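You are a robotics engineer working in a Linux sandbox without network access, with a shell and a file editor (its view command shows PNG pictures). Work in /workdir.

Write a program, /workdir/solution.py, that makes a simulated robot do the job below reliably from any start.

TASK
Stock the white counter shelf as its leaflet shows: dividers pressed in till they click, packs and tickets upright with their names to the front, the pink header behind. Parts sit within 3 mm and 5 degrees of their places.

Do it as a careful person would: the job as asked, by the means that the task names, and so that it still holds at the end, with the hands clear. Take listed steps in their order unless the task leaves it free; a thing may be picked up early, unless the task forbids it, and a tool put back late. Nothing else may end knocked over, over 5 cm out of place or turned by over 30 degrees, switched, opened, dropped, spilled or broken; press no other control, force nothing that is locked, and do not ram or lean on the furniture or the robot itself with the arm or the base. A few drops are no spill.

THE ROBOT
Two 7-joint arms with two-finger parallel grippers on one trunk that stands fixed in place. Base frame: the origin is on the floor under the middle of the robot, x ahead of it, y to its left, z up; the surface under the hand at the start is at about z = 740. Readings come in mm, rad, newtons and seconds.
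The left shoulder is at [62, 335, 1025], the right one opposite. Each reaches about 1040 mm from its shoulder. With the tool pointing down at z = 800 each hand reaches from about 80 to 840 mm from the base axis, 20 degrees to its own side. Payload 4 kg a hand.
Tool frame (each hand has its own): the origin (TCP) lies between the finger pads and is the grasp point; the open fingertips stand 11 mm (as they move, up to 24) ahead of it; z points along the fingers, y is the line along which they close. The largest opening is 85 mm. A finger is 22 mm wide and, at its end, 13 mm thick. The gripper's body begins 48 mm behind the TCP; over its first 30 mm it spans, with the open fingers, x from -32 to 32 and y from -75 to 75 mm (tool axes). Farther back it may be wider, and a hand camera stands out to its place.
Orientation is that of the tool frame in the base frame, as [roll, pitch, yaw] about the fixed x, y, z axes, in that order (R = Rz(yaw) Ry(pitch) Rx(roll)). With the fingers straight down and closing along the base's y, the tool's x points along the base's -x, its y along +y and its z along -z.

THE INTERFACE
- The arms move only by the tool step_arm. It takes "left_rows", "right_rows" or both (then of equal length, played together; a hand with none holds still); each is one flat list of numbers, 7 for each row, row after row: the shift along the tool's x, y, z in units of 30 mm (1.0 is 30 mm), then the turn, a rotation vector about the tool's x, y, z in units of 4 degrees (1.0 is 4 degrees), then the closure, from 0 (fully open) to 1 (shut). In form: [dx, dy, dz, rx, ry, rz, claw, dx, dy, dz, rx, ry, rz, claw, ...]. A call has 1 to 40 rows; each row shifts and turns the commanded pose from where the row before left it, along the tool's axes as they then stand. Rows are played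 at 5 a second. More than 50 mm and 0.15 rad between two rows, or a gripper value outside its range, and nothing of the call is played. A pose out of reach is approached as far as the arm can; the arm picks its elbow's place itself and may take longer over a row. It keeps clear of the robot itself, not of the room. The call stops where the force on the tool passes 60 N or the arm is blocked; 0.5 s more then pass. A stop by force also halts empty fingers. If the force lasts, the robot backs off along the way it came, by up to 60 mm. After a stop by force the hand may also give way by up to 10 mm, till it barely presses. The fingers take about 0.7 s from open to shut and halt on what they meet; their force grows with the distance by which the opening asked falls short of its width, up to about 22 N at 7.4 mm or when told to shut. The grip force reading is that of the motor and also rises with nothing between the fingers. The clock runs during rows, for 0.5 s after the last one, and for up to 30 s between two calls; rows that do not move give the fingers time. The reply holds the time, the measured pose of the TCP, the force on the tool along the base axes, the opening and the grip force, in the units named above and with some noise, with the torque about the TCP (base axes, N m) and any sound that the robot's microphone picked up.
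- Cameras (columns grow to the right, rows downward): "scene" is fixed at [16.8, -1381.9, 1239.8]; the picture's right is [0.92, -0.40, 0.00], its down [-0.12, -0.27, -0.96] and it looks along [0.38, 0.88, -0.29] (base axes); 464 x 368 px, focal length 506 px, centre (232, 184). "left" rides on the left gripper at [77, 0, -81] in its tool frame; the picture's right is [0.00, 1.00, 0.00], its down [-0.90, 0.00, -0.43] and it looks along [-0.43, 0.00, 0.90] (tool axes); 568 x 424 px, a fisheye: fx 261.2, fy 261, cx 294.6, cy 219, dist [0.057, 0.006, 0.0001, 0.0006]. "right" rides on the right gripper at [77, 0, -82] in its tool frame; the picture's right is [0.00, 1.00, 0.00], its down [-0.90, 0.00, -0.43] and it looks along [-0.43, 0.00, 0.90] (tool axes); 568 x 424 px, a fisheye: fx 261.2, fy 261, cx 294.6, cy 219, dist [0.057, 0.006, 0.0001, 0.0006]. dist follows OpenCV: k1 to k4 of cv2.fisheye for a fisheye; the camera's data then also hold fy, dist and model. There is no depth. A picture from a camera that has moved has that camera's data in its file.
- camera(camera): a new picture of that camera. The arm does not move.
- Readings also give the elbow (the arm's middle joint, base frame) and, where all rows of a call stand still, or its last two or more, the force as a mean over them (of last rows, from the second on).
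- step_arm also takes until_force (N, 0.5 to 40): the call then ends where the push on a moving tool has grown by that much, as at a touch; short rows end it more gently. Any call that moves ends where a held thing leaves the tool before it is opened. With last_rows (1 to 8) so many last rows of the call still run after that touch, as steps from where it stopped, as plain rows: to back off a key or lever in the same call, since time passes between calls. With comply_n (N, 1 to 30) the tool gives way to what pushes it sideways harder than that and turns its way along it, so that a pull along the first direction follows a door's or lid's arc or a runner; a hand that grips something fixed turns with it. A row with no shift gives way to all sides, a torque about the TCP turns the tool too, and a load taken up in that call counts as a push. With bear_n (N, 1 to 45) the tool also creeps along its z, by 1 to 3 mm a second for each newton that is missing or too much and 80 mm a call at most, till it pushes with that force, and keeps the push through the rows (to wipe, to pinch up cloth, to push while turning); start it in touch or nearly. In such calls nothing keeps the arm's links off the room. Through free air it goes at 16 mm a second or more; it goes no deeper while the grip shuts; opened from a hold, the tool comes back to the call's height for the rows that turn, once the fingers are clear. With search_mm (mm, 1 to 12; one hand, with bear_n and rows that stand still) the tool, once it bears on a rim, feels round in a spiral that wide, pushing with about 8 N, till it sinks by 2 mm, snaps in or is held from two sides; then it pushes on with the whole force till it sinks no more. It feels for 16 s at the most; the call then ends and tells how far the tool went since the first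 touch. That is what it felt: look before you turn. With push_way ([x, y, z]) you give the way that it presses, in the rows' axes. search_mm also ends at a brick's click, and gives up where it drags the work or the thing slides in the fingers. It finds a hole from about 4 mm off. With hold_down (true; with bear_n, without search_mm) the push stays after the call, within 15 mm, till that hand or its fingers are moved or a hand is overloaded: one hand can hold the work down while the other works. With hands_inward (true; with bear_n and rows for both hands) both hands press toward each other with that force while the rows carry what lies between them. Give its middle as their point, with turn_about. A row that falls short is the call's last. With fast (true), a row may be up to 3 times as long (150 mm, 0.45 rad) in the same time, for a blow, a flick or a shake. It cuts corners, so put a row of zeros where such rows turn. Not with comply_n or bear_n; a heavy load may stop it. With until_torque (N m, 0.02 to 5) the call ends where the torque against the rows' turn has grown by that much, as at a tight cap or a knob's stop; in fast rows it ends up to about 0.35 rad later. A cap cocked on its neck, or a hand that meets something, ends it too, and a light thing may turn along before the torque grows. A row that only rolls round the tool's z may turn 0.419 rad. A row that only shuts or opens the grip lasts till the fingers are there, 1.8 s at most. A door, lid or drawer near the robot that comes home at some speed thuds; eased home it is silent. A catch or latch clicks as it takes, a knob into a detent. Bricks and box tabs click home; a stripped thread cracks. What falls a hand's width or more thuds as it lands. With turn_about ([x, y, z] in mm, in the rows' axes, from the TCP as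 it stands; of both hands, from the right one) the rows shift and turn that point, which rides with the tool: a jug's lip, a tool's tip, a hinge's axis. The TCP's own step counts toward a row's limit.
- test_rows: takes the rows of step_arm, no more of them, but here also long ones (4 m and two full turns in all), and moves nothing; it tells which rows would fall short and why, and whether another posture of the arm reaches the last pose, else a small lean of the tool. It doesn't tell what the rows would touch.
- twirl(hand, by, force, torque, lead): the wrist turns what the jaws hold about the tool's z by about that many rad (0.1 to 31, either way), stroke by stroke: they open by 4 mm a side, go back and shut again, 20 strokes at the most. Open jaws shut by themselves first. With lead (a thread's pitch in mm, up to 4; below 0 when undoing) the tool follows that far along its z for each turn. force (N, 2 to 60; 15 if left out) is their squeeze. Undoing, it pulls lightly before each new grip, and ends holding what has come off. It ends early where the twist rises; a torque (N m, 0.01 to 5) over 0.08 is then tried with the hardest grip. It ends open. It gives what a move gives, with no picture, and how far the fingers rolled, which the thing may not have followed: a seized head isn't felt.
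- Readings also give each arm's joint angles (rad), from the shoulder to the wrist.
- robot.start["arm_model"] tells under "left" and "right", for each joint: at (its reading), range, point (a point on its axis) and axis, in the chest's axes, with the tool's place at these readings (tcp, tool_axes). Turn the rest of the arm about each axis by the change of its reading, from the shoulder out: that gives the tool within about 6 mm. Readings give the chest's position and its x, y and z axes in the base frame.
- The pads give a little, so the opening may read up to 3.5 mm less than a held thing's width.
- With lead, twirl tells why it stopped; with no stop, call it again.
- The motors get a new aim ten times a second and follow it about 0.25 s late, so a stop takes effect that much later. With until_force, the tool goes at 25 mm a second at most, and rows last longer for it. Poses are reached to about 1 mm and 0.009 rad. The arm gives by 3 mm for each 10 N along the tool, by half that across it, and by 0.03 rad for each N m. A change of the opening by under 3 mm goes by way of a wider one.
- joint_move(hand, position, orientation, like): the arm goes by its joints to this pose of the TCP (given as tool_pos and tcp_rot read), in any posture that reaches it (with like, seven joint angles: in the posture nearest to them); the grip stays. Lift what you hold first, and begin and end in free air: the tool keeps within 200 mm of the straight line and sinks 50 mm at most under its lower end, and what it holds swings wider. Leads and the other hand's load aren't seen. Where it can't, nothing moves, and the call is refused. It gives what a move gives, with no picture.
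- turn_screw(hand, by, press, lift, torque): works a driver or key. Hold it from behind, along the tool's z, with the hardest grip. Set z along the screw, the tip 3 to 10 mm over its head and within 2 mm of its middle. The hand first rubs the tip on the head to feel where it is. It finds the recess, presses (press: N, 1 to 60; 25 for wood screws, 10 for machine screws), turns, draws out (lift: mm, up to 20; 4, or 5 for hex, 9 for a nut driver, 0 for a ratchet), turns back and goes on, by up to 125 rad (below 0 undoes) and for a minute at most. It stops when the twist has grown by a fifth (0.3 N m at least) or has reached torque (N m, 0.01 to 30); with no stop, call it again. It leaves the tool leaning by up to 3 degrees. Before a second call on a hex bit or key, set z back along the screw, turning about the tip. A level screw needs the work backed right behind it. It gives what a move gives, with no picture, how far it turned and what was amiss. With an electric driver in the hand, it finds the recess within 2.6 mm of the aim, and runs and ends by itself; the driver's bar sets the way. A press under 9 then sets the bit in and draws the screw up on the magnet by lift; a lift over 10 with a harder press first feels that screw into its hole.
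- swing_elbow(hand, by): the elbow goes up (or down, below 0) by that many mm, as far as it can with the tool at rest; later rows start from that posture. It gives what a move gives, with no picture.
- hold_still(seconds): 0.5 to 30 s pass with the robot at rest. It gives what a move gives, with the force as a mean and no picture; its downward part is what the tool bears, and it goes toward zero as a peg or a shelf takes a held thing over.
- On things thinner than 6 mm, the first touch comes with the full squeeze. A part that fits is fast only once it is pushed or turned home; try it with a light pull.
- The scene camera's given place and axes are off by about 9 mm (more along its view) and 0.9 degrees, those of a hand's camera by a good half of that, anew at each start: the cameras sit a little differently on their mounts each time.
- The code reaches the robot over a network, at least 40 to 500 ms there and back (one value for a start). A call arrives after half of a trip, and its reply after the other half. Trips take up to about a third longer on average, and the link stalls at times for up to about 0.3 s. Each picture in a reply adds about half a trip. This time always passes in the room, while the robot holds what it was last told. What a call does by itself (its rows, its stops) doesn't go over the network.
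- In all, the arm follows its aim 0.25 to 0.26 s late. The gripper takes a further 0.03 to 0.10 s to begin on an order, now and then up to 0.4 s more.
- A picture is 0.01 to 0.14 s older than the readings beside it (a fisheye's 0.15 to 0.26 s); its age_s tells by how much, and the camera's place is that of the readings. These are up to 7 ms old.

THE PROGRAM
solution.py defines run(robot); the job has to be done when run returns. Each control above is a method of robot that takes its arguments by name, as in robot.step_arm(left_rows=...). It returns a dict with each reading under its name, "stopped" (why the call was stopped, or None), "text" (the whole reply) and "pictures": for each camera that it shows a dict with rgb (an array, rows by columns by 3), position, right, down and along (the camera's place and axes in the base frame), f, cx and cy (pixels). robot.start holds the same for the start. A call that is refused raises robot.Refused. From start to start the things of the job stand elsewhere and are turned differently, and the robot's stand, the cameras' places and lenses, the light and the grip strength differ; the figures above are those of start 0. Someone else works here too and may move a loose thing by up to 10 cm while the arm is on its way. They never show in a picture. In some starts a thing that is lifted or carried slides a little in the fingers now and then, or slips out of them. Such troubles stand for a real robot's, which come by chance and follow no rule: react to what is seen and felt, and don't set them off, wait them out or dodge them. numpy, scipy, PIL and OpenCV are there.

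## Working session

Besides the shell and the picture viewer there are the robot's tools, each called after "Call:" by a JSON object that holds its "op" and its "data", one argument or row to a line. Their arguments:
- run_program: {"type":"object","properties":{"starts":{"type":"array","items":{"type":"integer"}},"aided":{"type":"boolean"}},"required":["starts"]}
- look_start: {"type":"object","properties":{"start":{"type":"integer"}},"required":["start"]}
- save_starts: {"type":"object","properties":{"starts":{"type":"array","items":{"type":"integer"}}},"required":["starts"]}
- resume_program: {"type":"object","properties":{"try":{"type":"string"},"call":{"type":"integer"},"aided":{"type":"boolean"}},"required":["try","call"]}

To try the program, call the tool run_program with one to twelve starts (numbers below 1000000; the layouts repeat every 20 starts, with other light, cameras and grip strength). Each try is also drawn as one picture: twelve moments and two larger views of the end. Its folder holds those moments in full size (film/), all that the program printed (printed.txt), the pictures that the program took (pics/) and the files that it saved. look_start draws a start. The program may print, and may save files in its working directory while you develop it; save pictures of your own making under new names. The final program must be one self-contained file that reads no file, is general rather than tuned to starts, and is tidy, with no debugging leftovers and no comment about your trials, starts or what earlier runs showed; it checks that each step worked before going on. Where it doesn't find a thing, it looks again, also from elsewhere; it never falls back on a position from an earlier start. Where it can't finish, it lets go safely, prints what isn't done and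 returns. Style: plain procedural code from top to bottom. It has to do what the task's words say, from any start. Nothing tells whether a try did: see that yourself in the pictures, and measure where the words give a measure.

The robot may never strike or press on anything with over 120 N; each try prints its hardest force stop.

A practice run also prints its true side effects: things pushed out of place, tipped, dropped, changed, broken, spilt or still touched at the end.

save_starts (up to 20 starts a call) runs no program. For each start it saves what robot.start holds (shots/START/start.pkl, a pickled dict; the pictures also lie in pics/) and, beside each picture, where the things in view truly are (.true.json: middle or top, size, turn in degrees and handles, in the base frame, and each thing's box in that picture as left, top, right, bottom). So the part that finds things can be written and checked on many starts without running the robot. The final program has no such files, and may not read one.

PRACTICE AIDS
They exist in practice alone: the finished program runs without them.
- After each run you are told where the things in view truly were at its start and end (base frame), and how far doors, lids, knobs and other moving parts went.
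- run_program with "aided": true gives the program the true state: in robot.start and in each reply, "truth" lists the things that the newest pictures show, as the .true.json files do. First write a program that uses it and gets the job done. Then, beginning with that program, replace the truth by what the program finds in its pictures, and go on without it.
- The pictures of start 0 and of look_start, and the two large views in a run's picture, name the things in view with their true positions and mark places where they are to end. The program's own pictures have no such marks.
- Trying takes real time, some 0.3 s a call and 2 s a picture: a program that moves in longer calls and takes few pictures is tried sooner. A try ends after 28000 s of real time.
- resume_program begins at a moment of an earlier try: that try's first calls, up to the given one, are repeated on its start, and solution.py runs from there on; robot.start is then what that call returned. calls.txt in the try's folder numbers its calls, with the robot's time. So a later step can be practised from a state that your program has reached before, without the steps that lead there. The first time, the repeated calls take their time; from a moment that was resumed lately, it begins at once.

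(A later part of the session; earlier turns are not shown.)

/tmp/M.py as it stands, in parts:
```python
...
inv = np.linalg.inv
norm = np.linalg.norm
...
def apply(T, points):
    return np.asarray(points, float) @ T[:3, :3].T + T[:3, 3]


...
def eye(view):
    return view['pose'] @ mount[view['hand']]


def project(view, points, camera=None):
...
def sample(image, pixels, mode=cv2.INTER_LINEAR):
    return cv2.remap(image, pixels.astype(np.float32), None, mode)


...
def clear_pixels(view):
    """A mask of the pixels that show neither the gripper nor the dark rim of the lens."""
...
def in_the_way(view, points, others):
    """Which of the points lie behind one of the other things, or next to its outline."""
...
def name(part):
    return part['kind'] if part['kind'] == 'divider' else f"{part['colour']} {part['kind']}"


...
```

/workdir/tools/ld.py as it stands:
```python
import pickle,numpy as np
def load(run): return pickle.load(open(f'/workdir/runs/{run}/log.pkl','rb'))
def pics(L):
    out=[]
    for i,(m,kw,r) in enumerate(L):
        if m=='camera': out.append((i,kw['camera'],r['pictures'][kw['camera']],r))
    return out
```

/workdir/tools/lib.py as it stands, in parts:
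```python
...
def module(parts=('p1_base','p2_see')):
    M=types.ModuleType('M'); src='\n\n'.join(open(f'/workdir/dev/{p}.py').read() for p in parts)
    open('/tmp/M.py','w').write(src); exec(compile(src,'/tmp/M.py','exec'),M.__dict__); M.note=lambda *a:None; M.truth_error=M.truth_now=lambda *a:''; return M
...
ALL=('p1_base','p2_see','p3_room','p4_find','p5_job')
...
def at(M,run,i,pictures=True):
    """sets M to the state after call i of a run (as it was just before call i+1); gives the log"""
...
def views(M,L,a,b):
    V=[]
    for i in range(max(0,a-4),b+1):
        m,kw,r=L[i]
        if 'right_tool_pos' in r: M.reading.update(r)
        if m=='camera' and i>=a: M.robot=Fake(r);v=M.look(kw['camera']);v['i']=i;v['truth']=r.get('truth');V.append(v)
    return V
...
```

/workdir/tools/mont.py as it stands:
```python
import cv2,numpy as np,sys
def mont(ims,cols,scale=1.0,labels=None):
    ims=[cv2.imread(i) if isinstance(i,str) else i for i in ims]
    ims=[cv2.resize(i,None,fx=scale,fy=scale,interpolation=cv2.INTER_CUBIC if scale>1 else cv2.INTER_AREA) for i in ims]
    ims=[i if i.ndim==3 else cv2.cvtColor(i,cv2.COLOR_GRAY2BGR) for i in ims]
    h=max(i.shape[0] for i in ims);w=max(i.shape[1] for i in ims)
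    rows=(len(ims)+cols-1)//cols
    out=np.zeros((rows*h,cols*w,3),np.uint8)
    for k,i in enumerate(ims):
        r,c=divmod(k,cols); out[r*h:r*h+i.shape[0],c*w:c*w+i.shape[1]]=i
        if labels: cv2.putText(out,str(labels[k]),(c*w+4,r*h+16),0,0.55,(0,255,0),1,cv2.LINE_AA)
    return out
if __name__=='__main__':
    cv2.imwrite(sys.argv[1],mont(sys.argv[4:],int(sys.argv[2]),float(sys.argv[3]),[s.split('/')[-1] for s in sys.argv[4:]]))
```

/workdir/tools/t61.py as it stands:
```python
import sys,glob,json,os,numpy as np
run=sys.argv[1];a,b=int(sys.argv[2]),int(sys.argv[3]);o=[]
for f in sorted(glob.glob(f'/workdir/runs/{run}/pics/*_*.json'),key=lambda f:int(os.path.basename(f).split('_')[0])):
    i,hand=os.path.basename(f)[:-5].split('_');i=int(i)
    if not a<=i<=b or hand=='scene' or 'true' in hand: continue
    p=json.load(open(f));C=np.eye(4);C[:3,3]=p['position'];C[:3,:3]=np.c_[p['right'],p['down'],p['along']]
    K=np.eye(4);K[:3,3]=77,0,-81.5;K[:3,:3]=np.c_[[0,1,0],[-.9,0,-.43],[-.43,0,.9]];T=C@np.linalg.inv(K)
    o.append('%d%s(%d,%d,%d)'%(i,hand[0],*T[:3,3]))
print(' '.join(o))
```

```bash
cd /workdir/tools; python t61.py 026_start99 60 1100; echo; python3 - <<'EOF'
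L=[l.split() for l in open('/workdir/runs/026_start99/calls.txt')]
print(' '.join(l[0]+':'+l[3] for l in L if l[3] not in('step_arm','camera')))
EOF
ls /workdir/runs/026_start99/film; python t61.py 026_start98 60 300
```

```text
63r(257,-520,910) 67r(296,-490,910) 69r(295,-540,908) 72r(308,-130,890) 74r(306,-350,889) 77r(305,-229,889) 79r(266,-130,860) 81r(266,-29,859) 84r(266,69,860) 89r(303,-260,827) 113r(459,-369,862) 115r(458,-251,861) 119r(307,-317,826) 142r(452,-274,861) 144r(450,-154,861) 148r(318,-376,827) 170r(443,-178,861) 173r(445,-59,862) 177r(374,-466,848) 188r(350,-378,890) 190r(393,-382,890) 192r(397,-339,888) 195r(354,-336,889) 198r(349,-436,870) 200r(389,-454,869) 202r(370,-492,869) 205r(333,-475,870) 215r(373,-440,889) 217r(410,-456,889) 219r(395,-494,888) 221r(357,-479,889) 225r(382,-468,810) 241r(304,-319,889) 243r(346,-311,889) 245r(340,-269,889) 247r(299,-276,889) 252l(319,-319,809) 290r(323,-41,889) 292r(351,-11,889) 294r(381,-40,889) 296r(351,-70,889) 299r(352,-69,868) 301r(381,-41,869) 303r(352,-12,869) 306r(321,-41,869) 310l(349,-42,845) 317r(321,-41,890) 320r(352,-12,889) 322r(381,-41,889) 324r(352,-71,889) 328l(347,-38,836) 341r(318,-40,889) 343r(351,-9,890) 345r(381,-40,889) 347r(351,-69,889) 357r(349,-109,889) 359r(381,-81,889) 361r(353,-49,889) 363r(322,-78,888) 368l(350,-80,838) 379r(520,-472,849) 404r(491,-415,880) 406r(490,-296,881) 411r(424,-604,849) 420r(367,-279,890) 422r(408,-270,889) 424r(399,-230,890) 426r(357,-239,890) 429r(384,-258,849) 447r(483,-319,880) 449r(483,-201,877) 453r(428,81,851) 472r(477,-225,880) 475r(476,-104,881) 478r(637,139,845) 521r(514,-600,847) 533r(339,-404,889) 535r(380,-411,888) 537r(388,-368,890) 539r(346,-362,890) 542r(470,-470,869) 544r(508,-485,869) 546r(493,-524,870) 548r(454,-509,869) 551r(480,-498,809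) 563r(305,-316,890) 565r(346,-308,889) 567r(339,-268,889) 569r(297,-274,889) 573l(315,-317,809) 609r(351,72,889) 611r(377,105,889) 613r(410,79,890) 615r(384,46,888) 618r(381,76,850) 646r(419,-229,880) 648r(418,-107,880) 651r(550,69,850) 676r(426,-325,879) 678r(426,-205,879) 681r(426,224,851) 704r(433,-419,880) 706r(433,-301,879) 710r(319,-80,890) 712r(354,-51,891) 714r(380,-84,888) 716r(348,-111,889) 719r(350,-111,869) 721r(381,-84,870) 723r(354,-52,870) 725r(322,-80,869) 729l(350,-81,838) 731l(349,-85,838) 738r(322,-82,889) 740r(353,-54,889) 742r(380,-86,889) 745r(349,-114,889) 749l(352,-82,837) 756r(321,-80,889) 758r(352,-54,890) 760r(380,-86,890) 762r(348,-113,889) 765r(348,-112,868) 767r(382,-84,869) 769r(354,-52,870) 771r(322,-80,870) 775l(347,-82,837) 788r(319,-80,888) 790r(353,-52,889) 792r(380,-83,889) 794r(347,-111,889) 798l(350,-81,837) 806r(442,76,888) 808r(470,105,889) 810r(500,76,888) 812r(470,47,889) 816r(471,76,850) 854r(319,-78,889) 856r(352,-51,889) 858r(379,-82,889) 860r(348,-109,889) 865l(350,-80,841) 872r(321,-81,888) 874r(354,-54,891) 876r(380,-85,889) 878r(350,-114,889) 882l(352,-83,836) 889r(320,-81,889) 891r(353,-54,889) 893r(379,-86,888) 895r(349,-113,890) 898r(351,-110,869) 900r(382,-84,869) 902r(354,-52,869) 905r(324,-79,869) 909l(352,-81,837) 914r(324,-78,890) 916r(355,-50,889) 918r(382,-83,889) 920r(350,-109,889) 924l(351,-80,836) 929r(335,72,889) 931r(362,106,890) 933r(395,81,889) 935r(370,48,889) 938r(366,75,849) 971r(283,-129,820) 991r(379,-328,852) 993r(380,-207,853) 996r(283,-54,819) 1017r(365,-136,854) 1019r(365,-16,853) 1023r(371,-59,889) 1025r(403,-32,889) 1027r(429,-67,889) 1029r(397,-90,889) 1032r(310,-103,870) 1034r(337,-74,869) 1036r(308,-43,870) 1038r(278,-74,869) 1041r(370,-58,979) 1043r(404,-32,979) 1045r(430,-65,979) 1047r(398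,-91,979) 1051r(366,-136,853) 1053r(365,-15,852) 1056r(284,20,819) 1075r(387,-424,854) 1077r(387,-302,852) 1080r(284,95,820) 1094r(373,-232,853) 1096r(374,-112,852) 1100r(293,-526,845)

1:joint_move 3:joint_move 221:test_rows 223:test_rows 231:joint_move 244:joint_move 524:test_rows 526:test_rows 535:joint_move 548:joint_move 787:joint_move 901:joint_move
00_0s.png
01_66s.png
02_132s.png
03_315s.png
04_498s.png
05_773s.png
06_1064s.png
07_1312s.png
08_1616s.png
09_2224s.png
10_2745s.png
11_3221s.png
60l(475,143,939) 65r(478,-368,939) 68r(514,-557,939) 70r(625,-457,940) 73r(458,-438,938) 75r(285,-426,909) 78r(326,-398,908) 80r(326,-447,908) 83r(336,-37,889) 85r(337,-258,888) 88r(336,-137,888) 90r(296,-38,860) 92r(296,62,859) 95r(297,161,858) 99r(311,-132,827) 126r(481,-279,860) 128r(483,-158,861) 132r(286,-209,827) 209r(311,-294,827) 227r(482,-182,862) 229r(480,-63,861) 234r(351,-99,890) 236r(384,-73,889) 238r(410,-108,888) 240r(375,-133,889) 245r(380,-106,827) 264r(481,-86,862) 266r(480,32,861) 270r(410,-388,849) 274r(394,-363,889) 276r(434,-370,890) 278r(430,-411,889) 280r(386,-405,890) 284r(485,-404,869) 286r(528,-407,870) 288r(532,-366,870) 290r(489,-360,869) 293r(509,-384,848)
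```

```bash
cd /workdir/tools; cat > t62.py <<'EOF'
import sys,glob,cv2,numpy as np
run=sys.argv[1];ims=[]
for i in sys.argv[2:]:
    f=[f for f in glob.glob(f'/workdir/runs/{run}/pics/{int(i):03d}_*.png') if 'scene' not in f][0]
    im=cv2.imread(f)[40:380,80:510].copy();cv2.putText(im,i,(5,20),0,.7,(0,255,255),2);ims.append(im)
while len(ims)%4: ims.append(0*ims[0])
cv2.imwrite('/workdir/view/a.png',np.vstack([np.hstack(ims[k:k+4]) for k in range(0,len(ims),4)]))
EOF
python t62.py 026_start99 188 198 215 225 241 252 290 292 294 296 310 317 328 341 357 368
```

```text
(no output)
```

View /workdir/view/a.png

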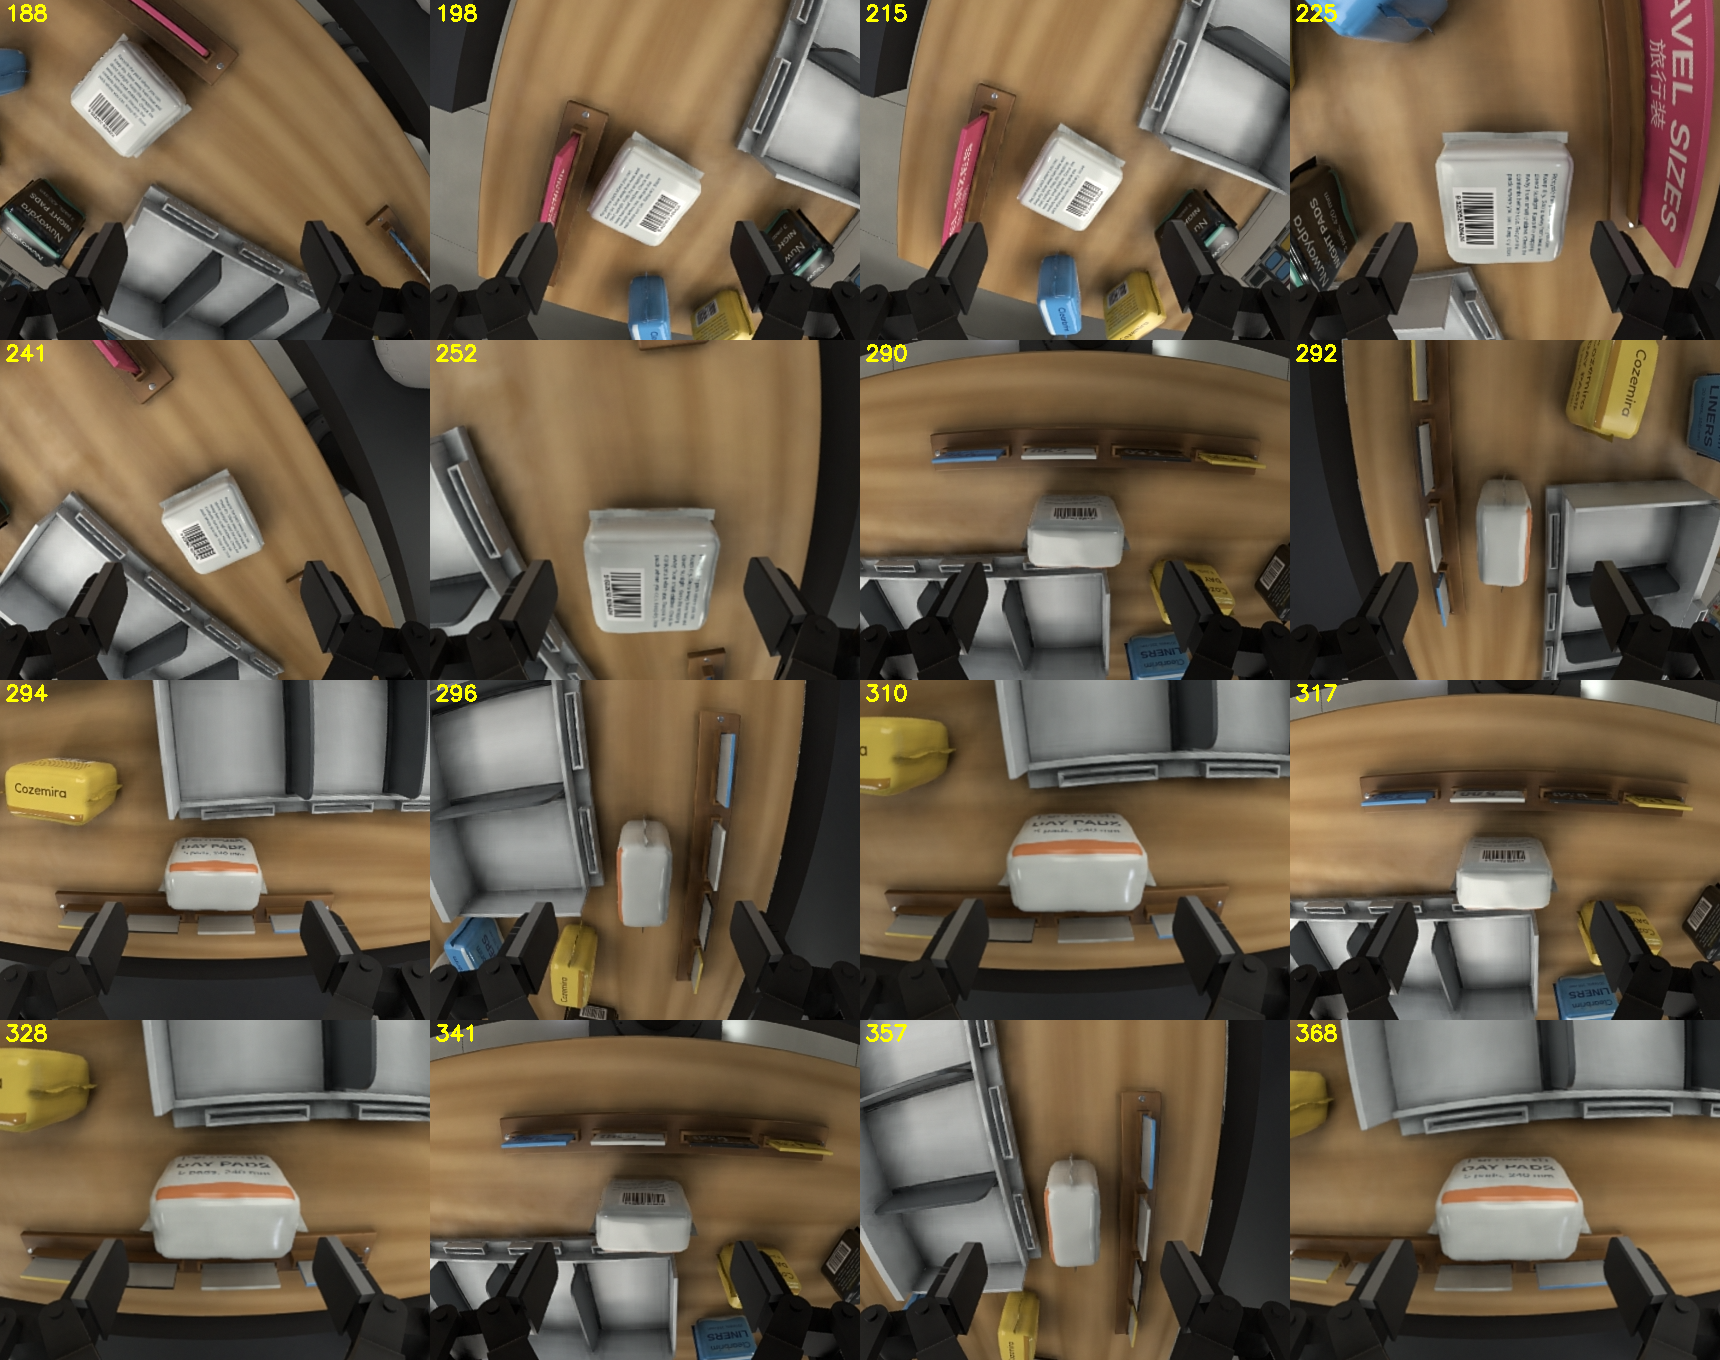

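```bash
cd /workdir/tools; cat > t63.py <<'EOF'
"""rectified faces of the packs in the survey"""
from lib import *
M=module(ALL);rows=[]
for run in sys.argv[1:]:
    L=load(run);cams=[i for i,l in enumerate(L[:90]) if l[0]=='camera'][:27]
    L=at(M,run,cams[-1]+1);V=views(M,L,cams[10],cams[-1]);row=[]
    for col in M.LANES:
        P=[p for p in M.parts if M.name(p)==col+' pack']
        for face in('back','front','top'):
            X,Z=np.meshgrid(np.arange(-38,38,.5),np.arange(36,-36,-.5))
            G={'back':np.dstack([-X,0*X+21.5,Z]),'front':np.dstack([X,0*X-21.5,Z]),'top':np.dstack([X,Z,0*X+35.5])}[face];n={'back':[0,1,0],'front':[0,-1,0],'top':[0,0,1]}[face]
            best=None
            for p in P:
                for v in V:
                    o=M.apply(M.inv(p['pose']),M.eye(v)[:3,3]);px=M.project(v,M.apply(p['pose'],G))
                    ok=M.sample(M.clear_pixels(v),px,cv2.INTER_NEAREST).mean()>.95 and M.in_the_way(v,M.apply(p['pose'],G[::20,::20].reshape(-1,3)),[q for q in M.parts if q is not p]).mean()<.1
                    s=(o@n)/np.linalg.norm(o)**3*ok
                    if best is None or s>best[0]: best=s,M.sample(v['picture']['rgb'],px)[...,::-1]
            row.append(best[1])
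    rows.append(np.hstack(row))
cv2.imwrite('/workdir/view/a.png',np.vstack(rows))
EOF
export OMP_NUM_THREADS=1; python t63.py 027_start93 027_start99 024_start60 024_start62 025_start71 025_start77
```

```text
(no output)
```

View /workdir/view/a.png

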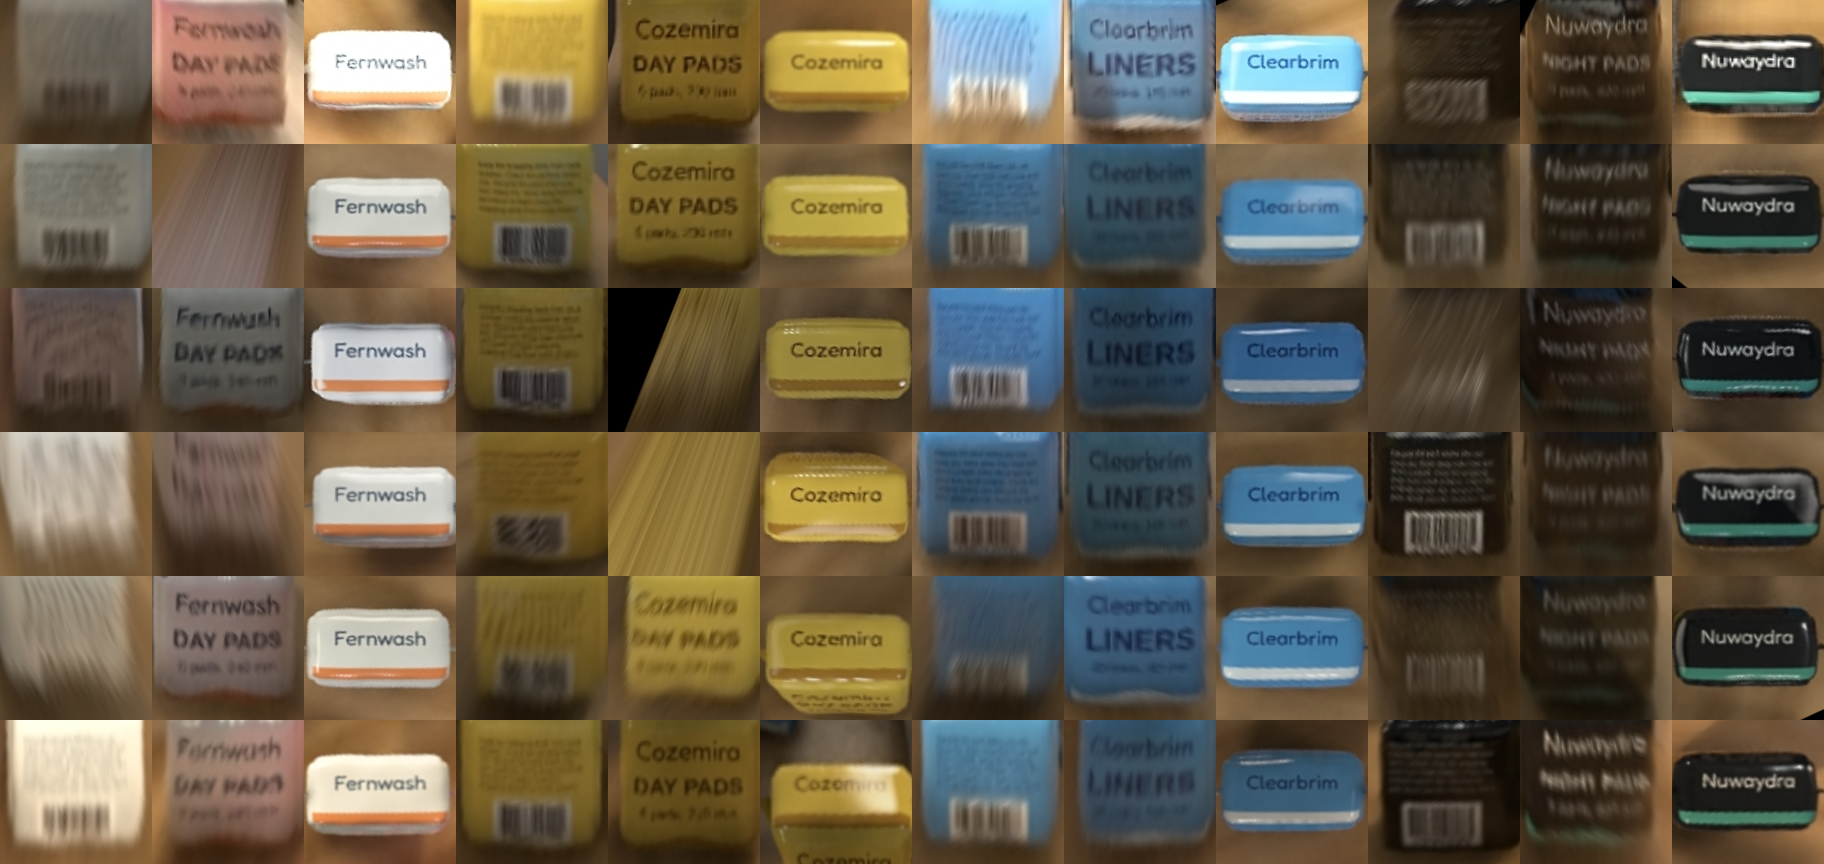

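```bash
cd /workdir; ls; wc -l dev/p*.py; cat dev/p0_head.py dev/p1_base.py
```

```text
build.sh
dev
dev_015
dev_016
dev_017
dev_021
dev_022
dev_023
dev_024
dev_025
dev_026
final.sh
pics
runs
shots
solution.py
start0
tools
view
    8 dev/p0_head.py
  232 dev/p1_base.py
  506 dev/p2_see.py
  150 dev/p3_room.py
  338 dev/p4_find.py
  675 dev/p5_job.py
 1909 total
"""Stocks the counter shelf: dividers, packs, tickets and header, in that order.

The hand cameras first find the shelf and the parts. The right hand puts each part in by feel, and the
result is checked by click or by picture. The left hand fetches what the right one cannot reach or
take. A part that has been moved or has fallen is looked for and taken anew.

Lengths are in mm; poses are 4 x 4 matrices, in the base frame unless said otherwise.
"""
from contextlib import suppress
from functools import lru_cache, partial
from itertools import combinations, product

import numpy as np
import cv2
from scipy.ndimage import gaussian_filter, gaussian_gradient_magnitude
from scipy.spatial.transform import Rotation

inv = np.linalg.inv
norm = np.linalg.norm

FULL_OPENING = 85.0
HANDS = ('right', 'left')
SHOULDER = {'right': np.array([62, -335, 1025]), 'left': np.array([62, 335, 1025])}
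WRIST_RANGE = 158.0
USUAL_JOINTS = [0.0, 0.3, -0.3, 1.65, 0.1, 1.25, 2.4]

robot = None
reading = {}
asked_opening = {}
mount = {}
wood_tone = {}
heard = []
wound_up = set()


class Mishap(Exception):
    """A step did not work out; the part has to be looked at anew."""


def shift(x=0.0, y=0.0, z=0.0):
    T = np.eye(4)
    T[:3, 3] = x, y, z
    return T


def turn(axis, degrees):
    T = np.eye(4)
    T[:3, :3] = Rotation.from_euler(axis, degrees, degrees=True).as_matrix()
    return T


def twist(v):
    """The pose given by a shift (mm) and a rotation vector (rad)."""
    T = shift(*v[:3])
    T[:3, :3] = cv2.Rodrigues(np.array(v[3:6], float))[0]
    return T


def rotvec(T):
    return Rotation.from_matrix(T[:3, :3]).as_rotvec()


def apply(T, points):
    return np.asarray(points, float) @ T[:3, :3].T + T[:3, 3]


def apply_each(poses, points):
    return points @ poses[:, :3, :3].transpose(0, 2, 1) + poses[:, None, :3, 3]


def unit(v):
    return v / (norm(v, axis=-1, keepdims=True) + 1e-9)


def heading(T):
    """The turn about the vertical, in degrees, judged by the pose's y axis."""
    return np.degrees(np.arctan2(-T[..., 0, 1], T[..., 1, 1]))


def tilt(T):
    """How far the pose's z axis stands from upright, in degrees."""
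    return np.degrees(np.arccos(np.clip(T[2, 2], -1, 1)))


def upward_axis(T):
    """That axis of the pose, or its opposite, which points upward the most, in the pose's own frame."""
    k = abs(T[2, :3]).argmax()
    return np.eye(3)[k] * np.sign(T[2, k])


def levelled(T):
    """The pose turned on the spot till its upward axis is vertical."""
    up = T[:3, :3] @ upward_axis(T)
    tip = twist(np.r_[0, 0, 0, unit(np.cross(up, [0, 0, 1])) * np.arccos(min(up[2], 1))])
    return shift(*T[:3, 3]) @ tip @ shift(*-T[:3, 3]) @ T


def apart(A, B):
    """Distance (mm) and angle (degrees) between two poses."""
    return norm(A[:3, 3] - B[:3, 3]), np.degrees(norm(rotvec(inv(A) @ B)))


DOWN, HALF_TURN = turn('y', 180), turn('z', 180)


def pointing_down(x, y, z, yaw):
    return shift(x, y, z) @ turn('z', yaw) @ DOWN


def tool(hand):
    T = shift(*reading[hand + '_tool_pos'])
    T[:3, :3] = Rotation.from_euler('xyz', reading[hand + '_tcp_rot']).as_matrix()
    return T


def opening(hand):
    return reading[hand + '_gripper_width']


def bearing(hand, T):
    return np.degrees(np.arctan2(T[..., 1, 3] - SHOULDER[hand][1], T[..., 0, 3] - SHOULDER[hand][0]))


def wrist_turn(hand, T):
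    """How far the wrist stands from the middle of its range, where the camera faces away from the shoulder."""
    return (heading(T) - bearing(hand, T)) % 360 - 180


def extension(hand, T):
    return norm(T[..., :3, 3] - 309.5 * T[..., :3, 2] - SHOULDER[hand], axis=-1)


def in_reach(hand, T):
    return (256 < extension(hand, T)) & (extension(hand, T) < 722) & (abs(wrist_turn(hand, T)) < WRIST_RANGE)


def reaches(hand, *poses):
    return in_reach(hand, np.array(poses)).all()


def stretch(hand, A, B, speed):
    """Poses, one a row, that lead straight from A to B and start and end gently."""
    yaw_a, yaw_b = (bearing(hand, T) + wrist_turn(hand, T) for T in (A, B))
    lean_a, lean_b = turn('z', -yaw_a) @ A, turn('z', -yaw_b) @ B
    lean = rotvec(inv(lean_a) @ lean_b)
    length = max(norm(B[:3, 3] - A[:3, 3]), 320 * (np.radians(abs(yaw_b - yaw_a)) + norm(lean)))
    sizes = np.ones(1)
    while sizes.sum() < length:
        k = np.arange(len(sizes) + 1)
        sizes = np.minimum(speed, np.minimum(6 * 2.0 ** k, 1.5 * 2.0 ** k[::-1]))
    poses = []
    for s in np.cumsum(sizes) / sizes.sum():
        T = turn('z', yaw_a + s * (yaw_b - yaw_a)) @ lean_a @ twist(np.r_[0, 0, 0, s * lean])
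        T[:3, 3] = A[:3, 3] + s * (B[:3, 3] - A[:3, 3])
        poses.append(T)
    return poses


def way_through(hand, goals, speed):
    poses = [tool(hand)]
    for goal in goals:
        poses += stretch(hand, poses[-1], goal, speed)
    return poses[1:]


def rows_through(hand, poses):
    """The rows, as one flat list, that take the tool from where it is through these poses."""
    rows = []
    for A, B in zip([tool(hand)] + poses, poses):
        step = inv(A) @ B
        rows += [*(step[:3, 3] / 30), *(np.degrees(rotvec(step)) / 4), 1 - asked_opening[hand] / FULL_OPENING]
    return [float(value) for value in rows]


def take(reply):
    reading.update(reply)
    heard.append(str(reply.get('heard', '')))
    if 'left the tool' in (reply['stopped'] or ''):
        raise Mishap('the part slipped out of the fingers')
    return not reply['stopped']


def play(hand, poses, **options):
    """Takes the tool through these poses and tells whether nothing stopped it."""
    for i in range(0, len(poses), 39):
        piece = poses[i:i + 39]
        if not take(robot.step_arm(**{hand + '_rows': rows_through(hand, piece + piece[-1:])}, **options)):
            return False
        if np.any(np.greater(apart(tool(hand), piece[-1]), (13, 6))):
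            wound_up.add(hand)
            raise Mishap(f'the {hand} hand fell short')
    return True


def move(hand, *goals, speed=42.0):
    if not play(hand, way_through(hand, goals, speed)):
        raise Mishap(f'the {hand} hand was stopped')


def take_posture(hand, T):
    """Takes the empty hand to a pose in free air, with the arm in the posture that its reach is reckoned for."""
    for rise, fraction in product((0, 80), (0, 0.5, 1)):
        by_way_of = shift(z=rise) @ T @ turn('z', fraction * wrist_turn(hand, T))
        with suppress(robot.Refused):
            take(robot.joint_move(hand=hand, position=by_way_of[:3, 3].tolist(), like=USUAL_JOINTS,
                                  orientation=Rotation.from_matrix(by_way_of[:3, :3]).as_euler('xyz').tolist()))
            break
    move(hand, T)
    wound_up.discard(hand)


def can_move(hand, *goals):
    poses = way_through(hand, goals, 42)
    return 'every row is in reach' in robot.test_rows(**{hand + '_rows': rows_through(hand, poses[::-3][:40][::-1])})['text']


def settle(hand, goal, within=0.8):
    """Takes out what is left of the error after a move, unless something is in the way."""
    for _ in range(4):
        distance, angle = apart(tool(hand), goal)
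        resistance = unit((tool(hand) - goal)[:3, 3]) @ reading[hand + '_ft_force']
        if (distance > within or angle > within / 2) and resistance < 2.5:
            move(hand, goal, speed=6)


def feel(hand, goal, force, speed):
    """Goes toward the goal and tells whether the tool met something; a touch counts when it repeats or clicks."""
    for _ in range(8):
        before = tool(hand)
        if play(hand, way_through(hand, [goal], speed), until_force=force):
            return False
        if apart(before, tool(hand))[0] < 1.2 or 'snap' in heard[-1]:
            break
    return True


def set_opening(hand, width):
    asked_opening[hand] = float(np.clip(width, 0, FULL_OPENING))
    with suppress(Mishap):
        play(hand, [tool(hand)])
```

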